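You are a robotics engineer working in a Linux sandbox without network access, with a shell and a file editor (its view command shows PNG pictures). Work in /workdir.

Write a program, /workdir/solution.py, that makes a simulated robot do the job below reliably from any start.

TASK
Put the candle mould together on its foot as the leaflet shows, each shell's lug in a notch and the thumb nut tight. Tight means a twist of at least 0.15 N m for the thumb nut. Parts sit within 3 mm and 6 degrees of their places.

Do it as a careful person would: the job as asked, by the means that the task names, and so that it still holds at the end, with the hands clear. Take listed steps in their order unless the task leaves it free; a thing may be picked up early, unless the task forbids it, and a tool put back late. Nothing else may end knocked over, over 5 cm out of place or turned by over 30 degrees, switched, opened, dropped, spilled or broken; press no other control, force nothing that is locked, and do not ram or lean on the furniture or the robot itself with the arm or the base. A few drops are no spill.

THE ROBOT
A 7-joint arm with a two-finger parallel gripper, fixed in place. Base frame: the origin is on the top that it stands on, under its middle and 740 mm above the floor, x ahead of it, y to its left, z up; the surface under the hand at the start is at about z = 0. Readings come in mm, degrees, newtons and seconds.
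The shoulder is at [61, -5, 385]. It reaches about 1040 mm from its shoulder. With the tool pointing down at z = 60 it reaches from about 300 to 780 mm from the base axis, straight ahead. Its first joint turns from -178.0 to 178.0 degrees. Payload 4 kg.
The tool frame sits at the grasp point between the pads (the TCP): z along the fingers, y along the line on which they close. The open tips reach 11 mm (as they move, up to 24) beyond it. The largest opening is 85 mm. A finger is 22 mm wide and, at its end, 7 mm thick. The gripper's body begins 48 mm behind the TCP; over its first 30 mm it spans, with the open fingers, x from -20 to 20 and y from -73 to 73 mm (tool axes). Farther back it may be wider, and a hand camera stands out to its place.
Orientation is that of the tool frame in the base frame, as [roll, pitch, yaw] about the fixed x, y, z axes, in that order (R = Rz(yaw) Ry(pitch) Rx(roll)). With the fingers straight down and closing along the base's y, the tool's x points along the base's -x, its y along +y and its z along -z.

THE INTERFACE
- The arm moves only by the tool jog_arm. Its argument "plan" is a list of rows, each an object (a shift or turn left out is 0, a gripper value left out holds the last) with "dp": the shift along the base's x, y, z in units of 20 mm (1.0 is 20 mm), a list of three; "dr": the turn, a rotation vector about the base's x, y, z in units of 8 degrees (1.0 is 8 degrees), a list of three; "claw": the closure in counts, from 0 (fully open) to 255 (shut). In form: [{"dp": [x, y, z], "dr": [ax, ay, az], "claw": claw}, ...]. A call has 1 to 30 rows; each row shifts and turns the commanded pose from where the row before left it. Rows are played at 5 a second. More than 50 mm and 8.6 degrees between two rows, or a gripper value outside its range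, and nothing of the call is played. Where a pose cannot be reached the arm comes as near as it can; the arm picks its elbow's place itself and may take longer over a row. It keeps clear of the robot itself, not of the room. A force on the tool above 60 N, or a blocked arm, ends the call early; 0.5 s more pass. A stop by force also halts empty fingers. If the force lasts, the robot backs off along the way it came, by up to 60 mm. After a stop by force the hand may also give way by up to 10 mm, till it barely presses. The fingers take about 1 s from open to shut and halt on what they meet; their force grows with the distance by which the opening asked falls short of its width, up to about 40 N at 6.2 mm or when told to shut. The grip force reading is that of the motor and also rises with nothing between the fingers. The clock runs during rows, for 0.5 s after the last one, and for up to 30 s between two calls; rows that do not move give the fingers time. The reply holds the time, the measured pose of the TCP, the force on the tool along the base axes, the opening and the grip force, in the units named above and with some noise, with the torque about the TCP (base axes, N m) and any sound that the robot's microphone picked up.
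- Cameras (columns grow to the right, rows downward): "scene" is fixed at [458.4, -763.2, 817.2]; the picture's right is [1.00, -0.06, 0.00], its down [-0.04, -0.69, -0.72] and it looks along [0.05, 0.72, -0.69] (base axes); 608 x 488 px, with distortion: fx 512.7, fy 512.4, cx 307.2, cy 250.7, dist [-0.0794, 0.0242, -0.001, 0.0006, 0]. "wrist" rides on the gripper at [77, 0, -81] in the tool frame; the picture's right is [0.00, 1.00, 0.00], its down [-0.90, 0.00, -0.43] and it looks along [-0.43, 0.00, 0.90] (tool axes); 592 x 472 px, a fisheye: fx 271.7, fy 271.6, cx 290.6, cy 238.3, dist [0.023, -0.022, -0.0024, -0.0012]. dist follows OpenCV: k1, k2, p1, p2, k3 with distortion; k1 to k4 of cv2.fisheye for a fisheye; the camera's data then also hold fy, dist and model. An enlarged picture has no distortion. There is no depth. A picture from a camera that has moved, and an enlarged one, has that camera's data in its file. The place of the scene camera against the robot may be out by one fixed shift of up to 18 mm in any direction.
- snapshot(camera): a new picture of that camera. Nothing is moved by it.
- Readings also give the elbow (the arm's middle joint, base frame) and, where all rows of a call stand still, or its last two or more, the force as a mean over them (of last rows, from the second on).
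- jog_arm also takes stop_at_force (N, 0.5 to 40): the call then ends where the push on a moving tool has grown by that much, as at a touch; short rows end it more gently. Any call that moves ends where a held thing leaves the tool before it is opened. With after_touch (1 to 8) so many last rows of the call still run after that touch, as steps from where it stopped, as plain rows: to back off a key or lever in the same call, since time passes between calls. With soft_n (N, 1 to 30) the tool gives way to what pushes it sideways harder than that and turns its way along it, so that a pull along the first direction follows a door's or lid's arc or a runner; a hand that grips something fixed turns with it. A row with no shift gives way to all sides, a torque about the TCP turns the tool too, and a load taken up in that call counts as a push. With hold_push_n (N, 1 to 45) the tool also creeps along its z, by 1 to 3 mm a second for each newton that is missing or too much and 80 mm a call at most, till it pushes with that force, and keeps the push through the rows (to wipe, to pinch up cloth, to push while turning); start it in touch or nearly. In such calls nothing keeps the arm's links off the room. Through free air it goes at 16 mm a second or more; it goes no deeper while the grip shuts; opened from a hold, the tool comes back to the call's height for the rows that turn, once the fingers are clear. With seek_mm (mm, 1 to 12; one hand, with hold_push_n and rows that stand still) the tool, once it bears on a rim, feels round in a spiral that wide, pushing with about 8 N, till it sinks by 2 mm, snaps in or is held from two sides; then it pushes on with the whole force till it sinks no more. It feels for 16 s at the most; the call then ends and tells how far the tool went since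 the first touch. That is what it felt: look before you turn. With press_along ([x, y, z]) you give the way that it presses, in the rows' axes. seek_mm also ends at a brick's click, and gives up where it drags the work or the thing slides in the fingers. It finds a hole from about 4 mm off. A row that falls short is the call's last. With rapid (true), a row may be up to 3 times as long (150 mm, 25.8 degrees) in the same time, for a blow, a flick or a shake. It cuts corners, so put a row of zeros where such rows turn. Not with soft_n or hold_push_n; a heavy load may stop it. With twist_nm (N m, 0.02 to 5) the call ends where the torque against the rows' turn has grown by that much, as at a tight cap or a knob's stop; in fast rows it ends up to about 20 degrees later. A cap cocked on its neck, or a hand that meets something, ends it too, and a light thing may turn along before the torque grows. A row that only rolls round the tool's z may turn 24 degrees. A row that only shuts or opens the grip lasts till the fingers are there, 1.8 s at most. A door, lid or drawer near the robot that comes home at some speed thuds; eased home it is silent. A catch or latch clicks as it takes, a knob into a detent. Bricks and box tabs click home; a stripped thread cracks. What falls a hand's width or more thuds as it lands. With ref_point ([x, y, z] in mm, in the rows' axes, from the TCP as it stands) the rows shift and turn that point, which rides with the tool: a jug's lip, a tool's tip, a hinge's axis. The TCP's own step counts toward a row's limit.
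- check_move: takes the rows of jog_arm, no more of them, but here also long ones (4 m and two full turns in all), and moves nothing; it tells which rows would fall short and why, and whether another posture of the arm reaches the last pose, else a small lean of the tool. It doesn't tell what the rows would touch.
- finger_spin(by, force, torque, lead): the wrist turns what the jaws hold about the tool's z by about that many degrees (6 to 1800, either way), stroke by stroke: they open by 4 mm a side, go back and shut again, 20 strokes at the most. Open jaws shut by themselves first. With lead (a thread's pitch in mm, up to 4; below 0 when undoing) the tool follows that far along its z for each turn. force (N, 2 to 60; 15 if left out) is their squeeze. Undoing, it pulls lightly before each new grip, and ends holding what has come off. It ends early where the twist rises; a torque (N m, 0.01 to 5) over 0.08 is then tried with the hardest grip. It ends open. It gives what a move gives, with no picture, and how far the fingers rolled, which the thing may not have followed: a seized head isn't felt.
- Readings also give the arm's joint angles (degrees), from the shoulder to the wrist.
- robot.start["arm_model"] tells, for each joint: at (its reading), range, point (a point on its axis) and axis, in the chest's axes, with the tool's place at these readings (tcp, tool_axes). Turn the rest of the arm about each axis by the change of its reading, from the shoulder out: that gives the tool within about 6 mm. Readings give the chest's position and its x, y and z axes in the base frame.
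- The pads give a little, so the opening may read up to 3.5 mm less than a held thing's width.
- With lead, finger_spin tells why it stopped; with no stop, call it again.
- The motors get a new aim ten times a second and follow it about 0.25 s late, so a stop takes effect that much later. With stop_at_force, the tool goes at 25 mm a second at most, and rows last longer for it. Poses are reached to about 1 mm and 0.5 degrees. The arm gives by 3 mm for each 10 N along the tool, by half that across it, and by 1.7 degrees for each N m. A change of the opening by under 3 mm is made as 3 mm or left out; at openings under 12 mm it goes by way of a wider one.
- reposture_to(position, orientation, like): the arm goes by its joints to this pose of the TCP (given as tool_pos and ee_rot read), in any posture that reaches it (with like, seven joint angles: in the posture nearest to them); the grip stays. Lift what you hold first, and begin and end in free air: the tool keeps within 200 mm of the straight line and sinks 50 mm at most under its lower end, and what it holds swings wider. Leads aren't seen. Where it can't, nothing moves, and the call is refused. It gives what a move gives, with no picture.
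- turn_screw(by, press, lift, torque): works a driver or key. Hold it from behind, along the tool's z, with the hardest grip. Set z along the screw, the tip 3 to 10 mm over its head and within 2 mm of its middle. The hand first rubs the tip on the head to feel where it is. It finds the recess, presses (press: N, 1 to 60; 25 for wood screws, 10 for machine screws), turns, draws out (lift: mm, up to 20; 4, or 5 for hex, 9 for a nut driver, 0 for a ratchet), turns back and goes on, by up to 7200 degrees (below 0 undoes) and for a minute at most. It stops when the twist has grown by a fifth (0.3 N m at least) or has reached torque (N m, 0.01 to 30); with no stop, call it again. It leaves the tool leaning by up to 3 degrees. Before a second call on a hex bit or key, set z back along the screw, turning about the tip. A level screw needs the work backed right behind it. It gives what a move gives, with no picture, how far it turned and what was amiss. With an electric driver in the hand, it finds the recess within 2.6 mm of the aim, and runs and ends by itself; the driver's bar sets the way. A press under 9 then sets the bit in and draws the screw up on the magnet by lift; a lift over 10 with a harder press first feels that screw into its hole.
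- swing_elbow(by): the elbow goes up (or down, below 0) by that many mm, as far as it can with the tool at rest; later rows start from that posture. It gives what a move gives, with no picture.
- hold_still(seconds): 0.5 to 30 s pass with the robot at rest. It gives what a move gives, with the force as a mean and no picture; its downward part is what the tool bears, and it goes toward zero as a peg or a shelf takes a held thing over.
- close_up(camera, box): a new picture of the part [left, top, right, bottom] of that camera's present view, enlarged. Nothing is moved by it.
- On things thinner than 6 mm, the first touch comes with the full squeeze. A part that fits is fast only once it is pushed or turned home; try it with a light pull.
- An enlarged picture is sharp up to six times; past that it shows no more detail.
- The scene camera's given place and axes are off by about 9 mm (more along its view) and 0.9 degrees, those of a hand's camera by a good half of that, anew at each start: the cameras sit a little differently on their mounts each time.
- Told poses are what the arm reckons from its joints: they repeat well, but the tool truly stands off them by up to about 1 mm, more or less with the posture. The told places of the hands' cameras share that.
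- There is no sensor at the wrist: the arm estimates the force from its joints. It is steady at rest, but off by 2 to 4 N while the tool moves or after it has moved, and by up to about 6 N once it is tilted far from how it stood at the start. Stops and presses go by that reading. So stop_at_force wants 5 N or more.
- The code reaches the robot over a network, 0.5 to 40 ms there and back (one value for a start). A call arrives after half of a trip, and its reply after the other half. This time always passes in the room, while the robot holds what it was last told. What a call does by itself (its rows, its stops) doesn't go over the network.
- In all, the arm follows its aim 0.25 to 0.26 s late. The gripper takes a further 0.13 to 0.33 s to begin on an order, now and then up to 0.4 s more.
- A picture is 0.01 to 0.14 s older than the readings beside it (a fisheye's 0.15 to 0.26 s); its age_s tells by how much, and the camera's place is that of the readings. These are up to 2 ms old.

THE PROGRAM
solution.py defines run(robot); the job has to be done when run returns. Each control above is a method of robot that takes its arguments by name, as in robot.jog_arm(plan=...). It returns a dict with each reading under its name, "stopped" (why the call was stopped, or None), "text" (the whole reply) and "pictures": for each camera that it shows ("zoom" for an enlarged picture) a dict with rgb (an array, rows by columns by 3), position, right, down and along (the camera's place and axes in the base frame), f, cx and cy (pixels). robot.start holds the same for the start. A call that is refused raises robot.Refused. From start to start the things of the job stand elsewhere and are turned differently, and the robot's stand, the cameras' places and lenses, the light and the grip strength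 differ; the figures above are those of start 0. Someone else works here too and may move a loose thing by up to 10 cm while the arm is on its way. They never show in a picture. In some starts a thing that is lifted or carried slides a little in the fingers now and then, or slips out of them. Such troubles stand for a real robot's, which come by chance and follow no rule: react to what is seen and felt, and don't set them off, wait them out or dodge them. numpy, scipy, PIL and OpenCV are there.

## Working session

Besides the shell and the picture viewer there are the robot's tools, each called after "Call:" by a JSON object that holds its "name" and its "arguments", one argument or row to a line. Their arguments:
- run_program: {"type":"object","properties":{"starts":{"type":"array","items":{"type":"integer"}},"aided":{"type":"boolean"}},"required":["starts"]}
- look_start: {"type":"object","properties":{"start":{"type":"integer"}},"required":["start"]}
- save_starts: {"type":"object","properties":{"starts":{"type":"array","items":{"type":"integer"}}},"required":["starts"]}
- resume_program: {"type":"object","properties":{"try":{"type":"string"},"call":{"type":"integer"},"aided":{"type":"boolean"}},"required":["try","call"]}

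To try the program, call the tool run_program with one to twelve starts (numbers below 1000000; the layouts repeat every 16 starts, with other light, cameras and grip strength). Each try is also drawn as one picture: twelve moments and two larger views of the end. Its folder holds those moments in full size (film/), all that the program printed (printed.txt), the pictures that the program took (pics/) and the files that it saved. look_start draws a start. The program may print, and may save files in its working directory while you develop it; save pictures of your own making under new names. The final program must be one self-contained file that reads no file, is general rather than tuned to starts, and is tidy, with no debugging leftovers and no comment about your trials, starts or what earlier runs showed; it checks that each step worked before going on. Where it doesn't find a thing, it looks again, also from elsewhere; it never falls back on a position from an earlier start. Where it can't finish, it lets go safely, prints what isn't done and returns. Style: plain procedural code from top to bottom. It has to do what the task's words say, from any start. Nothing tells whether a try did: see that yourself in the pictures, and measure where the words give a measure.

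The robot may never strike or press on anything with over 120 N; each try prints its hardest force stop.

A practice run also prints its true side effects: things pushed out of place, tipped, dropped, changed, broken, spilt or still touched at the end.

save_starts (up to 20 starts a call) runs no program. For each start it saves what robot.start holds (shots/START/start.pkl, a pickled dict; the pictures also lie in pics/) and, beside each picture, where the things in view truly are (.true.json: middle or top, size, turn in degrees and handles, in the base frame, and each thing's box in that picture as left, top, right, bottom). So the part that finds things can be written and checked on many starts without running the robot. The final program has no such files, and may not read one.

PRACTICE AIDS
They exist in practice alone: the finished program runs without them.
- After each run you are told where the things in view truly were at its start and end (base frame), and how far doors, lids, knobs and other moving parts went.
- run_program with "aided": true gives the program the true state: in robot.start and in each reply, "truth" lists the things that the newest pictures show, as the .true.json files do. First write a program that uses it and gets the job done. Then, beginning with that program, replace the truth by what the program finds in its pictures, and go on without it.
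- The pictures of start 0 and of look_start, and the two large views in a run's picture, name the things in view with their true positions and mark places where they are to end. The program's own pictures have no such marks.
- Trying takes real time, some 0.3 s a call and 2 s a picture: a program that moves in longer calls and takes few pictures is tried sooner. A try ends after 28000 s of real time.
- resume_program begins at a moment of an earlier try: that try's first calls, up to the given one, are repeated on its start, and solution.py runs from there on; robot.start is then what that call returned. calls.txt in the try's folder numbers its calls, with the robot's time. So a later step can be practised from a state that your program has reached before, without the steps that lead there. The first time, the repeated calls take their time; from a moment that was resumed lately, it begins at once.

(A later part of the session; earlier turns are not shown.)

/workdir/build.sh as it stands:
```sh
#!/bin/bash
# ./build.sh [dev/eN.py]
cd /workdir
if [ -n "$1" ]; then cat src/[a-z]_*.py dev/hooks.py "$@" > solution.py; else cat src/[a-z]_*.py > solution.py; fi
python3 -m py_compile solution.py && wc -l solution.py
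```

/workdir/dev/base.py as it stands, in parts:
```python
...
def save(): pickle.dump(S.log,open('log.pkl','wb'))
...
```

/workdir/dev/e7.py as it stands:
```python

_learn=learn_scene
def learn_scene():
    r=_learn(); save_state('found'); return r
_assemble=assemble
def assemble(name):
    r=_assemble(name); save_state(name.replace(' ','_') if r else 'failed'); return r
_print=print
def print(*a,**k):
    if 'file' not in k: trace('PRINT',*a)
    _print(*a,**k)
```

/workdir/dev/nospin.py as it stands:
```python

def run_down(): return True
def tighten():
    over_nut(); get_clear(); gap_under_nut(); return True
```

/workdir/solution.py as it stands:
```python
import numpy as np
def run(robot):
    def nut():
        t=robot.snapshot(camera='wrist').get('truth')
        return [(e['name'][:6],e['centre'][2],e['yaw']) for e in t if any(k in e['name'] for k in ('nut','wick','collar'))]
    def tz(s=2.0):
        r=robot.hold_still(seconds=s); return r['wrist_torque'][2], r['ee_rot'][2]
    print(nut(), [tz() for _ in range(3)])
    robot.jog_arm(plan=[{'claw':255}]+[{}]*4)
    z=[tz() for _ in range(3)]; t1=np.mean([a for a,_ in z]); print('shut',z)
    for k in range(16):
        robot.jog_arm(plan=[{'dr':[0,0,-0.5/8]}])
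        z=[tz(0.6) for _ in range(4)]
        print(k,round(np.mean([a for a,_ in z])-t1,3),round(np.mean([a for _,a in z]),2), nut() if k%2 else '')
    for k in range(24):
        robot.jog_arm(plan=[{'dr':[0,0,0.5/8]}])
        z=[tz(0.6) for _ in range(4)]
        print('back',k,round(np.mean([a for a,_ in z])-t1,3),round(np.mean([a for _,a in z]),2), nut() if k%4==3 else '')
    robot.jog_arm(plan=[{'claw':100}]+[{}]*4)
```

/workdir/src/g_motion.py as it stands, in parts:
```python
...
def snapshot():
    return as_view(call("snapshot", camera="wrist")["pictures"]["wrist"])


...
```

```bash
cd /workdir && cat runs/041_start234/printed.txt
```

```text
[('pourin', 131.0, 48.0), ('wick b', 146.0, -167.0), ('thumb ', 158.0, 127.0)] [(-0.04, -127.5), (-0.04, -127.5), (-0.04, -127.5)]
shut [(-0.03, -127.5), (-0.04, -127.5), (-0.03, -127.5)]
0 0.098 -127.78 
1 0.098 -128.17 [('pourin', 131.0, 48.0), ('wick b', 146.0, -167.0), ('thumb ', 158.0, 127.0)]
2 0.118 -128.72 
3 0.123 -129.28 [('pourin', 131.0, 48.0), ('wick b', 146.0, -167.0), ('thumb ', 158.0, 126.0)]
4 0.118 -129.72 
5 0.113 -130.25 [('pourin', 131.0, 48.0), ('wick b', 146.0, -167.0), ('thumb ', 158.0, 125.0)]
6 0.106 -130.62 
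7 0.113 -131.48 [('pourin', 131.0, 48.0), ('wick b', 146.0, -167.0), ('thumb ', 158.0, 124.0)]
8 0.108 -131.88 
9 0.106 -132.17 [('pourin', 131.0, 48.0), ('wick b', 146.0, -167.0), ('thumb ', 158.0, 123.0)]
10 0.133 -132.7 
11 0.103 -133.08 [('pourin', 131.0, 48.0), ('wick b', 146.0, -167.0), ('thumb ', 158.0, 122.0)]
12 0.108 -133.9 
13 0.101 -134.28 [('pourin', 131.0, 48.0), ('wick b', 146.0, -167.0), ('thumb ', 158.0, 121.0)]
14 0.103 -134.6 
15 0.141 -135.43 [('pourin', 131.0, 48.0), ('wick b', 146.0, -167.0), ('thumb ', 158.0, 120.0)]
back 0 0.058 -135.1 
back 1 0.008 -134.67 
back 2 0.008 -134.22 
back 3 0.016 -133.8 [('pourin', 131.0, 48.0), ('wick b', 146.0, -167.0), ('thumb ', 158.0, 122.0)]
back 4 0.001 -133.18 
back 5 0.013 -132.72 
back 6 0.021 -132.25 
back 7 0.008 -131.83 [('pourin', 131.0, 48.0), ('wick b', 146.0, -167.0), ('thumb ', 158.0, 124.0)]
back 8 0.006 -131.22 
back 9 -0.002 -130.75 
back 10 0.018 -130.33 
back 11 0.011 -129.72 [('pourin', 131.0, 48.0), ('wick b', 146.0, -167.0), ('thumb ', 158.0, 126.0)]
back 12 0.013 -129.22 
back 13 0.018 -128.83 
back 14 0.016 -128.33 
back 15 -0.009 -127.72 [('pourin', 131.0, 48.0), ('wick b', 146.0, -167.0), ('thumb ', 158.0, 128.0)]
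back 16 0.031 -127.22 
back 17 0.023 -126.8 
back 18 0.036 -126.22 
back 19 0.031 -125.78 [('pourin', 131.0, 48.0), ('wick b', 146.0, -167.0), ('thumb ', 158.0, 129.0)]
back 20 0.103 -125.1 
back 21 0.086 -124.6 
back 22 0.091 -124.12 
back 23 0.088 -123.65 [('pourin', 131.0, 48.0), ('wick b', 146.0, -167.0), ('thumb ', 158.0, 131.0)]
```

```bash
cd /workdir && cp bak/final_312215.py solution.py; grep -ln "twist_nm\|finger_spin\|spin_nut" dev/*.py; for d in $(grep -l finger_spin runs/*/calls.txt | xargs -n1 dirname); do echo -n "$d: "; grep -h "fingers rolled" $d/trace.txt 2>/dev/null | sed -E "s/.*fingers rolled: ([-0-9.]+).*/\1/" | tr '\n' ' '; echo; done | tail -70; ls -lt --time-style=full-iso runs/041_start234 runs/040_start234 | head -20
```

```text
dev/e10.py
dev/e4.py
runs/010_start1: 
runs/010_start13: 
runs/017_start10: 960.0 720.0 270.0 1.0 1.0 120.0 200.0 
runs/022_start104: 920.0 720.0 502.0 2.0 2.0 
runs/022_start109: 950.0 720.0 502.0 2.0 1.0 
runs/022_start110: 960.0 720.0 476.0 2.0 2.0 
runs/039_start224: 
runs/039_start225: 
runs/039_start226: 
runs/039_start228: 
runs/039_start229: 
runs/039_start230: 
runs/039_start231: 
runs/039_start232: 
runs/039_start233: 
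runs/039_start234: 
runs/039_start235: 
runs/040_start234: 
runs/041_start234: 
runs/041_start234:
total 1048
drwxr-xr-x 2 agent agent    4096 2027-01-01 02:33:43.827620541 +0000 film
-rw-r--r-- 1 agent agent    2094 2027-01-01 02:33:11.071622012 +0000 printed.txt
drwxr-xr-x 2 agent agent    4096 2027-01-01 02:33:11.058556330 +0000 pics
-rw-r--r-- 1 agent agent    1000 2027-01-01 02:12:14.328623834 +0000 solution.py
-rw-r--r-- 1 agent agent   15412 1970-01-01 00:00:00.000000000 +0000 calls.txt
-rw-r--r-- 1 agent agent 1038390 1970-01-01 00:00:00.000000000 +0000 film.png

runs/040_start234:
total 1460
drwxr-xr-x 2 agent agent    4096 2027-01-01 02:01:49.759706500 +0000 film
-rw-r--r-- 1 agent agent    2668 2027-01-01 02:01:30.799707351 +0000 printed.txt
drwxr-xr-x 2 agent agent    4096 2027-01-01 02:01:30.782879315 +0000 pics
-rw-r--r-- 1 agent agent    1028 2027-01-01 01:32:16.041314296 +0000 solution.py
-rw-r--r-- 1 agent agent   11560 1970-01-01 00:00:00.000000000 +0000 calls.txt
-rw-r--r-- 1 agent agent 1465805 1970-01-01 00:00:00.000000000 +0000 film.png
```

```bash
cd /workdir && cat dev/e10.py dev/e4.py; grep -n "rolled\|GAP\|undo\|twist" runs/017_start10/trace.txt | cut -c1-420; tail -c 2500 runs/017_start10/printed.txt; for d in runs/010_start1 runs/010_start13; do echo == $d; grep -i "rolled\|stopped\|twist\|strokes" $d/printed.txt $d/trace.txt 2>/dev/null| cut -c1-600 | tail -12; done; grep -n finger_spin runs/017_start10/calls.txt runs/022_start1*/calls.txt
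```

```text
def tr_truth(r,*words):
    for t in r.get('truth',[]) or []:
        if any(w in t['name'] for w in words): trace('   truth',t['name'],t['centre'],t['yaw'])
def run(robot):
    load_state(robot,'013_start10/state_thumb_nut.pkl')
    STATE['places']['thumb nut']=STATE['places']['thumb nut']@shift(z=NUT_TRAVEL)
    trace(over_nut())
    def spin_once(**k):
        r=call('finger_spin',force=15,lead=0.8,**k); trace([l for l in r['text'].split('\n') if l.split(':')[0] in('tool_pos','ee_rot','mean force','wrist_torque','joint angles','fingers rolled','strokes','stopped','sound')])
        tr_truth(call('snapshot',camera='scene'),'nut','bar','foot','collar'); return r
    for k in range(8):
        r=spin_once(by=1800,torque=0.2)
        if r['stopped']: break
    save_state('spun')
    for t in (0.2,0.3,0.3,0.45): spin_once(by=200,torque=t)
    get_clear()

def lower(seat,z,speed,force=7,off=0):
    ok=move_to(hand_for(seat@shift(off,0,z)),speed,stop_at_force=force)
    now=inverse(seat)@hand_pose()@STATE['held'][1]
    trace('lower',z,ok,now[:3,3],'F',STATE['reading']['wrist_force'],STATE['reading']['wrist_torque']); return ok
def check(name):
    v=zoom_on(corners(name,STATE['places'][name]),12)
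    if v is None: return
    p,s=refine(SHAPES[name],STATE['places'][name],[v],(1,1,5,1,1,3),3,blockers_for(name))
    d=inverse(STATE['places']['foot'])@p; trace('CHECK',name,s,d[:3,3],'lean',lean(d),'yaw',heading(d[:3,0]))
def fit_part(name):
    STATE['tag']=name
    plan=direct_plan(name); trace('plan',name,plan['cost'],180-lean(plan['grasp']['tool']),plan['pick']['joints'],plan['drop']['joints'])
    take(name,plan); seat=line_up(name,plan); part=PARTS[name]; e=part['entry']-part['seat']; rel=plan['drop']['stops'][0][2]
    if 'shell' in name:
        settle_at(hand_for(seat@shift(1.5,0,e-3)),20); settle_at(hand_for(seat@shift(0.3,0,17)),20,stop_at_force=7)
        lower(seat,9,10,off=.2) and lower(seat,0,10,off=.1)
    elif name=='thumb nut':
        settle_at(hand_for(seat@shift(z=e-3)),20); save_state('nut'); lower(seat,7,4,5); zoom_on(corners(name,hand_pose()@STATE['held'][1]),14)
        for k in range(8):
            r=call('finger_spin',by=1800 if k else 360,force=15,torque=0.25,lead=0.8); trace(r['text'])
            zoom_on(carry(STATE['places']['foot'],[0,0,150]),45)
            if 'twist' in r['text'] and k>1 and r['stopped']: break
        STATE['held']=None; move_to(shift(z=60)@hand_pose()); zoom_on_foot(); return
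    else:
        settle_at(hand_for(seat@shift(z=e-3)),20)
        zs=[z for z in (e-15,e-35,e-70,rel+12) if z>=rel+12]
        for z in zs+[rel+3,rel]:
            if not lower(seat,z,10 if z>e-20 or z<rel+10 else 25): break
    zoom_on(corners(name,hand_pose()@STATE['held'][1]),14)
    set_opening(plan['grasp']['open']); STATE['held']=None; STATE['places'][name]=seat; STATE['fitted'].append(name)
    H=hand_pose(); move_to(shift(z=20)@H,40); check(name)
    if name=='plug':
        set_opening(16); tool=plan['grasp']['tool']; t=180-lean(tool)
        ok=move_to(seat@grasp_pose(26.65-12+11*np.sin(np.radians(t))+9*np.cos(np.radians(t)),t,18),8,stop_at_force=20)
        trace('push',ok,(inverse(seat)@hand_pose())[:3,3],STATE['reading']['wrist_force']); move_to(shift(z=20)@H,40); set_opening(plan['grasp']['open']); check(name)
    move_to(shift(z=plan['drop']['stops'][2][2]-rel)@H,80)
    zoom_on_foot(); save_state(name.replace(' ','_'))
def run(robot):
    begin(robot); truth_world(robot.start['truth']); trace(list(STATE['places']))
    try:
        STATE['tag']='cal'; calibrate(); save_state('cal')
        for name in PARTS: fit_part(name)
    finally: save_log()
4:[773 c430 cpu1] ['tool_pos: [324.0, -77.9, 183.9]', 'ee_rot: [179.7, -0.3, 102.9]', 'mean force: [3.93, 0.27, 2.46]', 'wrist_torque: [-0.11, 0.66, 0.08]', 'joint angles: [35.4, 39.4, 77.0, 137.1, -56.1, 48.7, -174.7]', 'fingers rolled: 960.0', 'strokes: 6']
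9:[833 c432 cpu1] ['tool_pos: [323.7, -76.9, 182.4]', 'ee_rot: [179.7, -0.2, 102.4]', 'mean force: [3.1, -0.24, 0.46]', 'wrist_torque: [-0.09, 0.43, 0.15]', 'joint angles: [35.6, 39.7, 77.0, 137.4, -56.7, 48.6, -174.8]', 'fingers rolled: 720.0', 'strokes: 5']
14:[872 c434 cpu1] STOPPED finger_spin the twist at the wrist rose to the torque asked for
15:[872 c434 cpu1] ['tool_pos: [323.4, -78.2, 182.2]', 'ee_rot: [-179.7, 0.0, -121.8]', 'mean force: [4.12, -0.75, 0.82]', 'wrist_torque: [-0.01, 0.61, 0.05]', 'joint angles: [14.5, 23.4, 40.2, 136.9, -32.7, 28.3, -69.0]', 'fingers rolled: 270.0', 'strokes: 4', 'stopped: the twist at the wrist rose to the torque asked for']
21:[884 c436 cpu1] STOPPED finger_spin the twist at the wrist rose to the torque asked for
22:[884 c436 cpu1] ['tool_pos: [323.1, -78.7, 182.1]', 'ee_rot: [-179.8, 0.0, -124.5]', 'mean force: [3.42, -0.75, 2.83]', 'wrist_torque: [0.05, 0.52, 0.09]', 'joint angles: [14.9, 23.7, 41.0, 136.9, -33.2, 28.7, -71.1]', 'fingers rolled: 1.0', 'strokes: 2', 'stopped: the twist at the wrist rose to the torque asked for']
27:[896 c438 cpu1] STOPPED finger_spin the twist at the wrist rose to the torque asked for
28:[896 c438 cpu1] ['tool_pos: [323.3, -78.2, 182.0]', 'ee_rot: [-179.8, 0.1, -131.6]', 'mean force: [1.46, -0.85, 1.21]', 'wrist_torque: [0.01, 0.21, 0.06]', 'joint angles: [16.4, 24.1, 43.0, 136.9, -34.7, 29.3, -76.5]', 'fingers rolled: 1.0', 'strokes: 2', 'stopped: the twist at the wrist rose to the torque asked for']
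33:[925 c440 cpu1] STOPPED finger_spin the twist at the wrist rose to the torque asked for
34:[925 c440 cpu1] ['tool_pos: [324.1, -77.6, 182.9]', 'ee_rot: [-179.5, -0.2, -74.8]', 'mean force: [2.77, -0.05, 0.63]', 'wrist_torque: [-0.11, 0.37, 0.14]', 'joint angles: [4.2, 21.1, 26.5, 136.7, -22.3, 25.5, -33.8]', 'fingers rolled: 120.0', 'strokes: 4', 'stopped: the twist at the wrist rose to the torque asked for']
39:[947 c442 cpu1] ['tool_pos: [323.6, -77.9, 184.6]', 'ee_rot: [-179.4, 0.2, -94.6]', 'mean force: [2.84, -1.23, 1.83]', 'wrist_torque: [0.14, 0.34, 0.05]', 'joint angles: [8.4, 21.5, 32.4, 136.8, -26.7, 26.8, -48.3]', 'fingers rolled: 200.0', 'strokes: 3']
== runs/010_start1
runs/010_start1/printed.txt:fingers rolled: 730.0
runs/010_start1/printed.txt:strokes: 5
runs/010_start1/printed.txt:fingers rolled: 720.0
runs/010_start1/printed.txt:strokes: 5
runs/010_start1/printed.txt:fingers rolled: 720.0
runs/010_start1/printed.txt:strokes: 5
runs/010_start1/printed.txt:fingers rolled: 720.0
runs/010_start1/printed.txt:strokes: 5
runs/010_start1/printed.txt:[809 c341 cpu31] STOPPED finger_spin the twist at the wrist rose to the torque asked for
runs/010_start1/printed.txt:fingers rolled: 471.0
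runs/010_start1/printed.txt:strokes: 5
runs/010_start1/printed.txt:stopped: the twist at the wrist rose to the torque asked for
== runs/010_start13
runs/010_start13/printed.txt:[108 c64 cpu10] STOPPED jog_arm stopped in row 13: the force on the tool changed by as much as was asked; the commanded pose now lies on the row's line, as far along as the tool got
runs/010_start13/printed.txt:fingers rolled: 360.0
runs/010_start13/printed.txt:strokes: 3
runs/010_start13/printed.txt:fingers rolled: 770.0
runs/010_start13/printed.txt:strokes: 5
runs/010_start13/printed.txt:fingers rolled: 720.0
runs/010_start13/printed.txt:strokes: 5
runs/010_start13/printed.txt:[700 c354 cpu30] STOPPED finger_spin the twist at the wrist rose to the torque asked for
runs/010_start13/printed.txt:fingers rolled: 553.0
runs/010_start13/printed.txt:strokes: 6
runs/010_start13/printed.txt:stopped: the twist at the wrist rose to the torque asked for
runs/017_start10/calls.txt:430:430 773.2 s finger_spin
runs/017_start10/calls.txt:432:432 833.2 s finger_spin
runs/017_start10/calls.txt:434:434 872.3 s finger_spin
runs/017_start10/calls.txt:436:436 884.3 s finger_spin
runs/017_start10/calls.txt:438:438 896.5 s finger_spin
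runs/017_start10/calls.txt:440:440 925.4 s finger_spin
runs/017_start10/calls.txt:442:442 946.7 s finger_spin
runs/022_start104/calls.txt:591:591 1106.4 s finger_spin
runs/022_start104/calls.txt:592:592 1166.7 s finger_spin
runs/022_start104/calls.txt:593:593 1222.3 s finger_spin
runs/022_start104/calls.txt:594:594 1234.6 s finger_spin
runs/022_start104/calls.txt:595:595 1248.0 s finger_spin
runs/022_start109/calls.txt:440:440 758.4 s finger_spin
runs/022_start109/calls.txt:441:441 818.4 s finger_spin
runs/022_start109/calls.txt:442:442 873.3 s finger_spin
runs/022_start109/calls.txt:443:443 885.5 s finger_spin
runs/022_start109/calls.txt:444:444 897.7 s finger_spin
runs/022_start110/calls.txt:540:540 902.7 s finger_spin
runs/022_start110/calls.txt:541:541 963.3 s finger_spin
runs/022_start110/calls.txt:542:542 1017.1 s finger_spin
runs/022_start110/calls.txt:543:543 1029.8 s finger_spin
runs/022_start110/calls.txt:544:544 1042.6 s finger_spin
```

```bash
cd /workdir && cut -c1-200 runs/017_start10/trace.txt | grep -v "tool_pos"
```

```text
[706 c428 cpu1] nut from above 0.68 [0.25, -0.56, -0.01] [-16.2, 15.3, 0.7, 133.5, -0.6, 31.1, 0.6]
[708 c429 cpu1]   feel [0.21, -0.08, -0.26] [3.5, 0.7, 1.7] None
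[708 c429 cpu1] True
[773 c431 cpu1]    truth mould foot [324.0, -78.0, 81.0] -167.0
[773 c431 cpu1]    truth pouring collar [325.0, -78.0, 131.0] 48.0
[773 c431 cpu1]    truth wick bar [325.0, -77.0, 146.0] -167.0
[773 c431 cpu1]    truth thumb nut [324.0, -78.0, 160.0] 58.0
[833 c433 cpu1]    truth mould foot [324.0, -78.0, 81.0] -167.0
[833 c433 cpu1]    truth pouring collar [325.0, -78.0, 131.0] 48.0
[833 c433 cpu1]    truth wick bar [325.0, -77.0, 146.0] -167.0
[833 c433 cpu1]    truth thumb nut [324.0, -78.0, 158.0] 58.0
[872 c434 cpu1] STOPPED finger_spin the twist at the wrist rose to the torque asked for
[872 c435 cpu1]    truth mould foot [324.0, -78.0, 81.0] -167.0
[872 c435 cpu1]    truth pouring collar [325.0, -78.0, 131.0] 48.0
[872 c435 cpu1]    truth wick bar [325.0, -77.0, 146.0] -167.0
[872 c435 cpu1]    truth thumb nut [324.0, -78.0, 158.0] 133.0
[872 c435 cpu1] saved spun
[884 c436 cpu1] STOPPED finger_spin the twist at the wrist rose to the torque asked for
[884 c437 cpu1]    truth mould foot [324.0, -78.0, 81.0] -167.0
[884 c437 cpu1]    truth pouring collar [325.0, -78.0, 131.0] 48.0
[884 c437 cpu1]    truth wick bar [325.0, -77.0, 146.0] -167.0
[884 c437 cpu1]    truth thumb nut [324.0, -78.0, 158.0] 130.0
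[896 c438 cpu1] STOPPED finger_spin the twist at the wrist rose to the torque asked for
[896 c439 cpu1]    truth mould foot [324.0, -78.0, 81.0] -167.0
[896 c439 cpu1]    truth pouring collar [325.0, -78.0, 131.0] 48.0
[896 c439 cpu1]    truth wick bar [325.0, -77.0, 146.0] -167.0
[896 c439 cpu1]    truth thumb nut [324.0, -78.0, 158.0] 126.0
[925 c440 cpu1] STOPPED finger_spin the twist at the wrist rose to the torque asked for
[925 c441 cpu1]    truth mould foot [324.0, -78.0, 81.0] -167.0
[925 c441 cpu1]    truth pouring collar [325.0, -78.0, 131.0] 48.0
[925 c441 cpu1]    truth wick bar [325.0, -77.0, 146.0] -167.0
[925 c441 cpu1]    truth thumb nut [324.0, -78.0, 158.0] 124.0
[947 c443 cpu1]    truth mould foot [324.0, -78.0, 81.0] -167.0
[947 c443 cpu1]    truth pouring collar [325.0, -78.0, 131.0] 48.0
[947 c443 cpu1]    truth wick bar [325.0, -77.0, 146.0] -167.0
[947 c443 cpu1]    truth thumb nut [324.0, -78.0, 158.0] 122.0
```

```bash
cd /workdir && cat > dev/t_twist3.py <<'EOF'
import numpy as np
def run(robot):
    def nut():
        t=robot.snapshot(camera='wrist').get('truth')
        return [(e['name'][:6],e['centre'][2],e['yaw']) for e in t if any(k in e['name'] for k in ('nut','wick','collar'))]
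    print(nut())
    for t in (0.15,0.25):
        r=robot.finger_spin(by=-20,force=15,torque=t,lead=-0.8)
        print(t,[l for l in r['text'].split('\n') if l.split(':')[0] in ('ee_rot','wrist_torque','fingers rolled','strokes','stopped','sound')],nut())
EOF
cp dev/t_twist3.py solution.py
```

```text
(no output)
```

Call:
{"name": "resume_program", "arguments": {
  "try": "039_start234",
  "call": 484,
  "aided": true
}}

```text
start 234: the program ran to its end; ended at 960 s after 5 calls; force stops 0; side effects: none; picture: runs/042_start234/film.png
truly, at the start (base frame, mm): mould foot middle [324.0, -77.0, 81.0], turned -167.0 degrees; seal plug middle [580.0, 132.0, 19.0], turned -69.0 degrees; mould shell middle [554.0, -17.0, 55.0], turned -40.0 degrees; mould shell middle [502.0, 28.0, 55.0], turned -20.0 degrees; wide blue band middle [21.0, -388.0, 7.0], turned 143.0 degrees; narrow yellow band middle [187.0, -272.0, 12.0], turned -135.0 degrees; pouring collar middle [105.0, -449.0, 11.0], turned 20.0 degrees; wick bar middle [-25.0, -337.0, 5.0], turned 46.0 degrees; thumb nut middle [512.0, 182.0, 13.0], turned -2.0 degrees; candle mould leaflet middle [442.0, -304.0, 133.0], turned -126.0 degrees
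truly, at the end (base frame, mm): mould foot middle [324.0, -77.0, 81.0], turned -167.0 degrees; mould shell middle [310.0, -81.0, 72.0], turned -167.0 degrees; mould shell middle [339.0, -74.0, 72.0], turned 13.0 degrees; wide blue band middle [324.0, -77.0, 63.0], turned -160.0 degrees; narrow yellow band middle [324.0, -78.0, 99.0], turned -168.0 degrees; pouring collar middle [325.0, -78.0, 131.0], turned 48.0 degrees; wick bar middle [325.0, -78.0, 146.0], turned -167.0 degrees; thumb nut middle [324.0, -77.0, 158.0], turned 149.0 degrees; candle mould leaflet middle [442.0, -304.0, 133.0], turned -126.0 degrees; mould parts tray middle [117.0, -272.0, 5.0], turned -135.0 degrees; shell tray middle [556.0, 149.0, 7.0], turned -136.0 degrees
[('pourin', 131.0, 48.0), ('wick b', 146.0, -167.0), ('thumb ', 158.0, 127.0)]
0.15 ['ee_rot: [179.8, -0.8, -126.9]', 'wrist_torque: [-0.02, -0.08, 0.09]', 'fingers rolled: 0.0', 'strokes: 2', 'stopped: the twist at the wrist rose to the torque asked for'] [('pourin', 131.0, 48.0), ('wick b', 146.0, -167.0), ('thumb ', 158.0, 129.0)]
0.25 ['ee_rot: [179.7, -0.8, -106.7]', 'wrist_torque: [-0.11, 0.14, 0.11]', 'fingers rolled: -20.0', 'strokes: 2'] [('pourin', 131.0, 48.0), ('wick b', 146.0, -167.0), ('thumb ', 158.0, 149.0)]
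```

```bash
cd /workdir && cp bak/final_312215.py solution.py
```

```text
(no output)
```

```bash
cd /workdir && ./build.sh dev/e7.py dev/nospin.py && sed -n 1,119p src/k_find.py
```

```text
2464 solution.py


# ---------------------------------------------------------------- finding the things

def survey(attempt):
    """Pictures of all the table from high above; each attempt takes them from other places."""
    here = hand_pose()
    move_to(shift(z=max(min(390 - here[2, 3], 200), 0)) @ here, 200)
    around = own_stand() + [table_top(300)] if "leaflet" not in STATE["places"] else obstacles()
    views = []
    bearings = np.linspace(75, -110, 6) + (0, 18, -18)[attempt % 3]
    for bearing in bearings if heading(here[:3, 3]) > -20 else bearings[::-1]:
        over = rot_z(bearing) @ shift((470, 580, 400)[attempt % 3], 0, 390)
        joints = postures(np.array([over @ rot_z(side) @ DOWN @ shift(x=-77) for side in (90, -90)]))[1]
        joints = joints[arm_clearance(joints, around) > 0]
        if len(joints) and travel(joints[np.argmin(strain(joints) + distance(joints, joints_now()))], around):
            views.append(snapshot())
    return views


def find_large(kind, views, least):
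    """Poses of the large things of a kind whose colours agree at least that well, the best first."""
    spots = pattern_spots(kind, views, 3)
    trace(kind, [(pose[:2, 3], heading(pose[:3, 0]), likeness) for pose, likeness in spots])
    return [shift(z=STATE["level"]) @ pose for pose, likeness in spots if likeness > least]


def find_leaflet(views):
    """Notes how far the table reaches and where the leaflet stands on it."""
    STATE["places"].pop("leaflet", None)
    map_table(views)
    for pose in find_large("leaflet", views, 0.45)[:1]:
        STATE["places"]["leaflet"] = pose


def measure_tray(name, spot):
    """Notes the pose of a tray near a spot, if there is one, and the round pegs on it."""
    views = []
    for _ in range(2):
        views += closer_view(spot[:3, 3], 130, views)
    starts = [fit for turn in (0, 90) for fit in best_shifts(TRAY, spot @ rot_z(turn), views, 12, count=5)]
    fits = [refine(TRAY, start, views, (3, 3, 0.1, 0.01, 0.01, 2), 2.0, finest=0.5) for start, _ in starts]
    rim, disc = patch(103, 98, rim=1.5) + [0, 0, 9], patch(13, 13, rim=4) + [0, 0, 8]
    tray, score = best_of((pose, score + colour_share(views, "wood", carry(pose, rim))) for pose, score in fits)
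    trace(name, score, tray[:3, 3], heading(tray[:3, 0]))
    if score > 0.6:
        STATE["places"][name] = tray
        for turn in (0, 90, 180, 270):
            peg = tray @ rot_z(turn) @ shift(50, 50, 5)
            trace("  peg", colour_share(views, "wood", carry(peg, disc)))
            if colour_share(views, "wood", carry(peg, disc)) > 0.6:
                STATE["places"][f"peg {turn} of {name}"] = peg


def sunk(name, pose):
    """How far a part in that pose would reach into the table."""
    return STATE["level"] - carry(pose, SHAPES[name]["edges"][:, :3])[:, 2].min()


def propped_fit(shape, pose, views, blockers):
    """The best fit near a pose for a part that may lie propped up on something."""
    steps = np.array([[0, 0, 4, 10, 0, 0], [0, 0, 4, -10, 0, 0], [0, 0, 4, 0, 10, 0], [0, 0, 4, 0, -10, 0]])
    starts = [pose] + [nudged(pose, step, carry(pose, shape["middle"])) for step in steps]
    return best_of(refine(shape, start, views, (3, 3, 3, 10, 10, 10), 3.0, blockers, finest=0.3) for start in starts)


def inspect(name, spot):
    """Looks closely at a spot from two sides; gives the pose of the part there, or None if it is not there."""
    shape, views = SHAPES[name], []
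    for _ in range(2):
        views += closer_view(np.r_[spot[:2], shape["middle"][2]], shape["reach"] + 30, views)
    blockers = blockers_for(name, spot)
    ring = [spot] + [spot + 26 * rot_z(turn)[:3, 0] for turn in range(0, 360, 60) if "shell" in name]
    guesses = [(rest, 0, ring) for rest in PARTS[name]["rests"]]
    if "shell" in name:
        guesses = [(0, 0, [spot])] + guesses + [(95.4, roll, ring) for roll in (25, -25, 55, -55)]
    else:
        guesses += [(20, 0, ring), (40, 0, ring)]
    best = None, 0.38
    for rest, roll, spots in guesses:
        starts = [pose for middle in spots for pose in rest_poses(name, middle, rest, 15, roll)]
        level = best_fit(shape, starts, views, (4, 4, 1.5, 0.1, 0.1, 8), 18, blockers)
        loose, score = propped_fit(shape, level[0], views, blockers)
        trace("inspect", name, spot[:2], rest, roll, len(spots), level[1], level[0][:3, 3], heading(level[0][:3, 0]), "loose", score, lean(loose))
        fits = [level, (loose, score - 0.08)]
        best = best_of([best] + [(pose, share - 0.08 * max(sunk(name, pose) - 2, 0)) for pose, share in fits])
        if best[1] > (0.5 if "shell" in name else 0.62):
            break
    return best[0]


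def find_part(name, views):
    """Notes where a part lies; tells whether it was at any of the places that the views suggest."""
    for spot in part_spots(name, views, 4):
        STATE["tag"] = name + " %.0f %.0f" % tuple(spot[:2])
        pose = inspect(name, spot)
        if pose is not None:
            STATE["places"][name] = pose
            return True
    return False


def views_round(spot):
    """Two wide pictures of the table round a spot."""
    views = []
    for _ in range(2):
        if go_to_look(np.r_[spot[:2], 0], (340, 400), (10, 25), np.arange(0, 360, 30), 12.0, views, True):
            views.append(snapshot())
    return views


def search(name):
    """Looks for a part, first round where it was last seen and then all over the table."""
    get_clear()
    if name in STATE["lost"] and find_part(name, views_round(carry(STATE["lost"][name], SHAPES[name]["middle"]))):
        return True
    return any(find_part(name, survey(attempt)) for attempt in (1, 2, 0))
```

Call:
{"name": "run_program", "arguments": {
  "starts": [227]
}}

```text
start 227: the program ran to its end; ended at 866 s after 532 calls; force stops 0; side effects: none; picture: runs/043_start227/film.png
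truly, at the start (base frame, mm): mould foot middle [322.0, 211.0, 81.0], turned 153.0 degrees; seal plug middle [230.0, 407.0, 19.0], turned 167.0 degrees; mould shell middle [143.0, 323.0, 55.0], turned -35.0 degrees; mould shell middle [403.0, 469.0, 55.0], turned 128.0 degrees; wide blue band middle [322.0, -159.0, 12.0], turned -92.0 degrees; narrow yellow band middle [326.0, -59.0, 12.0], turned -92.0 degrees; pouring collar middle [226.0, -247.0, 11.0], turned -164.0 degrees; wick bar middle [226.0, -55.0, 10.0], turned -92.0 degrees; thumb nut middle [345.0, 550.0, 9.0], turned -100.0 degrees; shell tray middle [289.0, 433.0, 7.0], turned -88.0 degrees; pink daisy t-shirt middle [296.0, 713.0, 32.0], its own corners (two of the hem, then the upper outer ends) [[301.0, 634.0, 1.0], [292.0, 706.0, 1.0], [394.0, 762.0, 1.0], [219.0, 658.0, 1.0]], the middle of its top edge [318.0, 797.0, 5.0], 21% lying open; candle mould leaflet middle [536.0, 136.0, 133.0], turned -90.0 degrees
truly, at the end (base frame, mm): mould foot middle [322.0, 211.0, 81.0], turned 153.0 degrees; mould shell middle [336.0, 205.0, 72.0], turned -26.0 degrees; mould shell middle [309.0, 218.0, 72.0], turned 154.0 degrees; wide blue band middle [322.0, 211.0, 63.0], turned -14.0 degrees; narrow yellow band middle [323.0, 212.0, 99.0], turned -134.0 degrees; pouring collar middle [323.0, 212.0, 131.0], turned -85.0 degrees; wick bar middle [323.0, 212.0, 146.0], turned -27.0 degrees; thumb nut middle [322.0, 211.0, 162.0], turned -130.0 degrees; shell tray middle [289.0, 432.0, 7.0], turned -88.0 degrees; candle mould leaflet middle [536.0, 136.0, 133.0], turned -90.0 degrees; pink daisy t-shirt middle [296.0, 713.0, 32.0], its own corners (two of the hem, then the upper outer ends) [[301.0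, 634.0, 1.0], [292.0, 706.0, 1.0], [394.0, 762.0, 1.0], [219.0, 658.0, 1.0]], the middle of its top edge [318.0, 797.0, 5.0], 21% lying open
The mould is together and its nut is tight.
```

```bash
cd /workdir && ls runs/043_start227/*.pkl; cat dev/e7.py dev/hooks.py; awk '$1>=100' runs/039_start227/calls.txt | awk '{printf "%s:%s:%s ", $1,int($2),substr($4,1,7)} END{print ""}'; ls runs/039_start227/pics | grep png | sort -V | tail -62 | tr '\n' ' '; grep -n "def part_spots" -B2 -A40 src/j_map.py; grep -n "def rest_poses" -A22 src/*.py
```

```text
runs/043_start227/state_blue_band.pkl
runs/043_start227/state_collar.pkl
runs/043_start227/state_first_shell.pkl
runs/043_start227/state_found.pkl
runs/043_start227/state_plug.pkl
runs/043_start227/state_second_shell.pkl
runs/043_start227/state_thumb_nut.pkl
runs/043_start227/state_wick_bar.pkl
runs/043_start227/state_yellow_band.pkl
runs/043_start227/views.pkl

_learn=learn_scene
def learn_scene():
    r=_learn(); save_state('found'); return r
_assemble=assemble
def assemble(name):
    r=_assemble(name); save_state(name.replace(' ','_') if r else 'failed'); return r
_print=print
def print(*a,**k):
    if 'file' not in k: trace('PRINT',*a)
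    _print(*a,**k)

import pickle as _pk, time as _tm
import sys as _sys, resource as _rs
_TR=_sys.stdout if 'OFFLINE' in globals() else open('trace.txt','w')
_LOG=[]; _T0=_tm.process_time()
def _r(x):
    if isinstance(x,(np.ndarray,float,np.floating)): return np.round(x,2).tolist()
    if isinstance(x,(list,tuple)): return [_r(y) for y in x]
    return x
def trace(*a):
    print('[%.0f c%d cpu%.0f]'%(STATE['reading']['time'],STATE.get('calls',0),_tm.process_time()-_T0),*[_r(x) for x in a],file=_TR,flush=True)
_call=call
def call(name,**k):
    r=_call(name,**k); STATE['calls']=STATE.get('calls',0)+1
    if r.get('stopped'): trace('STOPPED',name,r['stopped'])
    if 'sound' in r or 'heard' in r.get('text',''): trace('TEXT',[l for l in r['text'].split('\n') if 'sound' in l or 'heard' in l])
    return r
def keep_view(view):
    _log({'pic':{k:v for k,v in view.items() if k not in('blockers','slopes','layers')},'tag':STATE.get('tag',''),'pos':STATE['reading']['tool_pos'],'rot':STATE['reading']['ee_rot'],'q':STATE['reading']['joint angles'],'mount':STATE['mount'].copy(),'t':STATE['reading']['time'],'places':dict(STATE['places']),'held':STATE['held'],'calls':STATE.get('calls',0)})
def _log(e):
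    with open('views.pkl','ab') as f: _pk.dump(e,f)
def save_log(): pass
def save_state(tag):
    _pk.dump({k:v for k,v in STATE.items() if k not in('robot','hand points','lens','reading','slopes')},open('state_%s.pkl'%tag,'wb')); trace('saved',tag)
def begin(robot):
    STATE.clear(); STATE.update(robot=robot,reading=robot.start,held=None,bias=np.zeros(6),mount=MOUNT.copy(),places={},fitted=[],clutter=[],level=0.0,top=None,balance=np.ones(3),slopes=[],lost={},absent=set(),grasp=None,cramped=False,barred=[])
    if 'wrist' in robot.start.get('pictures',{}) and 'arm_model' in robot.start: STATE['lens']=robot.start['pictures']['wrist']; read_arm(robot.start)
def truth_pose(t): return shift(t['centre'][0],t['centre'][1],t['foot_top_z'][0])@rot_z(t['yaw'])
_NAMES={'mould foot':'foot','seal plug':'plug','wide blue band':'blue band','narrow yellow band':'yellow band','pouring collar':'collar','wick bar':'wick bar','thumb nut':'thumb nut','candle mould leaflet':'leaflet'}
def truth_world(truth):
    P=STATE['places']
    for t in truth:
        n=t['name']
        if 'size' not in t: STATE['clutter'].append(post(shift(*t['centre'][:2]),110,0,110,0,'shirt')); continue
        if n=='mould shell': P['second shell' if 'first shell' in P else 'first shell']=truth_pose(t)@shift(-15)
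        elif 'tray' in n: P['tray 2' if 'tray 1' in P else 'tray 1']=truth_pose(t)
        elif n in _NAMES: P[_NAMES[n]]=truth_pose(t)
        else: print('unknown',t)
100:180:hold_st 101:180:close_u 102:186:repostu 103:187:hold_st 104:187:close_u 105:191:jog_arm 106:193:repostu 107:198:repostu 108:202:repostu 109:205:repostu 110:206:hold_st 111:207:jog_arm 112:207:close_u 113:209:jog_arm 114:209:close_u 115:210:jog_arm 116:213:jog_arm 117:214:jog_arm 118:215:jog_arm 119:217:jog_arm 120:219:jog_arm 121:219:close_u 122:221:repostu 123:222:hold_st 124:222:close_u 125:224:jog_arm 126:224:close_u 127:226:jog_arm 128:228:hold_st 129:229:jog_arm 130:232:repostu 131:233:hold_st 132:233:close_u 133:233:close_u 134:233:close_u 135:234:repostu 136:238:repostu 137:242:repostu 138:243:hold_st 139:243:close_u 140:243:close_u 141:244:close_u 142:246:close_u 143:248:jog_arm 144:249:jog_arm 145:252:repostu 146:253:hold_st 147:253:snapsho 148:260:repostu 149:261:hold_st 150:261:snapsho 151:264:repostu 152:265:hold_st 153:265:close_u 154:270:repostu 155:271:hold_st 156:271:close_u 157:279:jog_arm 158:282:repostu 159:286:repostu 160:287:hold_st 161:287:snapsho 162:289:repostu 163:290:hold_st 164:290:snapsho 165:293:repostu 166:294:hold_st 167:294:snapsho 168:297:repostu 169:298:hold_st 170:298:snapsho 171:300:repostu 172:301:hold_st 173:301:snapsho 174:304:repostu 175:305:hold_st 176:305:snapsho 177:309:repostu 178:312:repostu 179:313:hold_st 180:313:close_u 181:315:repostu 182:319:repostu 183:323:repostu 184:325:repostu 185:326:hold_st 186:326:close_u 187:333:jog_arm 188:336:repostu 189:339:repostu 190:342:repostu 191:344:repostu 192:345:hold_st 193:345:snapsho 194:348:repostu 195:349:hold_st 196:349:snapsho 197:352:repostu 198:353:hold_st 199:353:snapsho 200:355:repostu 201:356:hold_st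 202:356:snapsho 203:359:repostu 204:360:hold_st 205:360:snapsho 206:362:repostu 207:363:hold_st 208:363:snapsho 209:366:repostu 210:368:repostu 211:372:repostu 212:373:hold_st 213:373:close_u 214:375:repostu 215:379:repostu 216:383:repostu 217:385:repostu 218:386:hold_st 219:386:close_u 220:392:jog_arm 221:395:repostu 222:398:repostu 223:400:repostu 224:403:repostu 225:404:hold_st 226:404:snapsho 227:407:repostu 228:408:hold_st 229:408:snapsho 230:410:repostu 231:411:hold_st 232:411:snapsho 233:414:repostu 234:415:hold_st 235:415:snapsho 236:417:repostu 237:418:hold_st 238:418:snapsho 239:421:repostu 240:422:hold_st 241:422:snapsho 242:426:repostu 243:430:repostu 244:431:hold_st 245:431:close_u 246:432:repostu 247:436:repostu 248:440:repostu 249:442:repostu 250:443:hold_st 251:443:close_u 
049_zoom.png 053_zoom.png 057_zoom.png 060_zoom.png 065_zoom.png 069_zoom.png 070_zoom.png 074_zoom.png 079_zoom.png 083_zoom.png 086_zoom.png 090_zoom.png 093_zoom.png 097_zoom.png 100_zoom.png 104_zoom.png 107_zoom.png 111_zoom.png 114_zoom.png 118_zoom.png 121_zoom.png 125_zoom.png 134_zoom.png 137_zoom.png 144_zoom.png 148_zoom.png 150_zoom.png 156_zoom.png 157_zoom.png 159_zoom.png 164_zoom.png 165_zoom.png 166_zoom.png 167_zoom.png 173_wrist.png 177_wrist.png 180_zoom.png 183_zoom.png 189_wrist.png 192_wrist.png 196_wrist.png 199_wrist.png 202_wrist.png 205_wrist.png 210_zoom.png 216_zoom.png 224_wrist.png 227_wrist.png 231_wrist.png 234_wrist.png 237_wrist.png 240_wrist.png 246_zoom.png 252_zoom.png 260_wrist.png 263_wrist.png 266_wrist.png 270_wrist.png 273_wrist.png 276_wrist.png 280_zoom.png 287_zoom.png 182-
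183-
184:def part_spots(name, views, count):
185-    """The likeliest places on the table for a part that none of the known things accounts for."""
186-    if "shell" in name:
187-        score = shares_of(views, 5, "odd", (5, 55, 105), 0.2).sum(0)
188-    else:
189-        score = shares_of(views, 5, name, [SHAPES[name]["middle"][2] + 4])[0]
190-        score += shares_of(views, 5, "odd", [12])[0] * (0.5 if name == "thumb nut" else 0.02)
191-    size = min(SHAPES[name]["reach"], 25)
192-    score = cv2.GaussianBlur(score * STATE["top"], (0, 0), 0.85 * size / STEP)
193-    trace(name, "spots", [(GROUND[cell][:2], score[cell]) for cell in peaks_of(score, size, count)])
194-    return [GROUND[cell] for cell in peaks_of(score, size, count) if score[cell] > 0.03]
src/h_plan.py:50:def rest_poses(name, spot, rest, step=15, roll=0):
src/h_plan.py-51-    """The poses, all round, in which a part lies at that angle, so far rolled, with its middle over a spot."""
src/h_plan.py-52-    shape = SHAPES[name]
src/h_plan.py-53-    pose = rot_x(rest) if name == "wick bar" else rot_y(rest) @ rot_z(roll)
src/h_plan.py-54-    middle = carry(pose, shape["middle"])
src/h_plan.py-55-    pose = shift(-middle[0], -middle[1], -carry(pose, shape["edges"][:, :3])[:, 2].min()) @ pose
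src/h_plan.py-56-    span = 180 if name == "wick bar" else 360 if "shell" in name or rest % 180 else 1
src/h_plan.py-57-    return [shift(spot[0], spot[1], floor_at(spot)) @ rot_z(turn) @ pose for turn in range(0, span, step)]
src/h_plan.py-58-
src/h_plan.py-59-
src/h_plan.py-60-def twins(name, pose):
src/h_plan.py-61-    """The poses in which the part looks the same as in this one, as far as they matter for a grasp."""
src/h_plan.py-62-    step = 360 if "shell" in name else 180 if name == "wick bar" else 15
src/h_plan.py-63-    if name == "wick bar" and abs(pose[2, 2]) < 0.5:
src/h_plan.py-64-        flips = np.eye(4), shift(z=9) @ rot_x(180)
src/h_plan.py-65-        return np.array([pose @ flip @ rot_z(angle) for flip in flips for angle in (0, 180)])
src/h_plan.py-66-    if step == 15 and abs(pose[2, 2]) < 0.5:
src/h_plan.py-67-        pose, step = pose @ rot_z(heading(pose[2])), 180
src/h_plan.py-68-    return np.array([pose @ rot_z(angle) for angle in range(0, 360, step)])
src/h_plan.py-69-
src/h_plan.py-70-
src/h_plan.py-71-def pad_drop(tilt):
src/h_plan.py-72-    """How far a pad's lowest corner lies under the point at which it grips."""
```

```bash
cd /workdir && python3 - <<'EOF'
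from PIL import Image
fs=['150_zoom','156_zoom','157_zoom','164_zoom','180_zoom','183_zoom','210_zoom','216_zoom','246_zoom','252_zoom','280_zoom','287_zoom']
W=Image.new('RGB',(1280,960))
for k,f in enumerate(fs): W.paste(Image.open(f'runs/039_start227/pics/{f}.png').convert('RGB').resize((320,320)),((k%4)*320,(k//4)*320))
W.save('pics/v1.png')
EOF
cat runs/039_start227/pics/180_zoom.json; cat dev/load.py; grep -n "def as_view" -A16 src/g_motion.py
```

```text
{"position": [374.6, 221.9, 335.7], "right": [1.0, -0.008, 0.0017], "down": [-0.0076, -0.8165, 0.5773], "along": [-0.0032, -0.5773, -0.8166], "f": 1287.5, "cx": 296.2, "cy": 789.0, "age_s": 0.19}OFFLINE=True
import glob as _g, json, time
for _f in sorted(_g.glob('/workdir/src/[a-z]_*.py'))+['/workdir/dev/hooks.py','/workdir/dev/vis.py']: exec(compile(open(_f).read(),_f,'exec'))
NOM=MOUNT
def trace(*a): print(*[_r(x) for x in a],flush=True)
def logview(e):
    v=toview(e); v['blockers']=finger_blockers(v['hand'],e['pic'].get('width',e.get('w',85)))
    if e.get('held'): v['blockers']=v['blockers']+[(SHAPES[e['held'][0]],v['hand']@e['held'][1])]
    return v
class FakeRobot: pass
def fake(s):
    r=FakeRobot(); r.start=pickle.load(open(f'/workdir/shots/{s}/start.pkl','rb')); begin(r); return r
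def all_truth(s):
    out={}
    for k in range(s%16,64,16):
        for cam in('scene','wrist'):
            f=f'/workdir/shots/{k}/pics/000_{cam}.true.json'
            if os.path.exists(f):
                for t in json.load(open(f))['things']: out.setdefault((t['name'],round(t['centre'][0]/20),round(t['centre'][1]/20)),t)
    return list(out.values())
def load_survey(run,s,calibrated=True):
    r=fake(s if os.path.exists(f'/workdir/shots/{s}') else s%16); d=f'/workdir/runs/{run}_start{s}'
    if calibrated and os.path.exists(d+'/state_cal.pkl'): STATE['mount']=pickle.load(open(d+'/state_cal.pkl','rb'))['mount']
    L=load_log(d); return L,[logview(e) for e in L if e['tag']=='survey']
def truth_places(s):
    keep=STATE['places'],STATE['clutter']; STATE['places'],STATE['clutter']={},[]
    truth_world(all_truth(s)); out=STATE['places']; STATE['places'],STATE['clutter']=keep; return out
194:def as_view(picture):
195-    """A picture of the hand camera with the hand's pose and the fingers that stand in the way."""
196-    camera = shift(*picture["position"])
197-    axes = np.array([picture["right"], picture["down"], picture["along"]], float).T
198-    camera[:3, :3] = Rotation.from_matrix(axes).as_matrix()
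199-    hand, told = camera @ inverse(MOUNT), told_pose()
200-    STATE["bias"] = np.r_[hand[:3, 3] - told[:3, 3], turn_between(told, hand)]
201-    view = dict(picture, hand=hand, width=opening())
202-    view["blockers"] = finger_blockers(hand, opening())
203-    if STATE["held"]:
204-        view["blockers"].append((SHAPES[STATE["held"][0]], hand @ STATE["held"][1]))
205-    keep_view(view)
206-    return view
207-
208-
209-def finger_blockers(hand, width):
210-    return [({"low": -half, "high": half, "plain": True}, hand @ place) for place, half in hand_boxes(width)[:12]]
```

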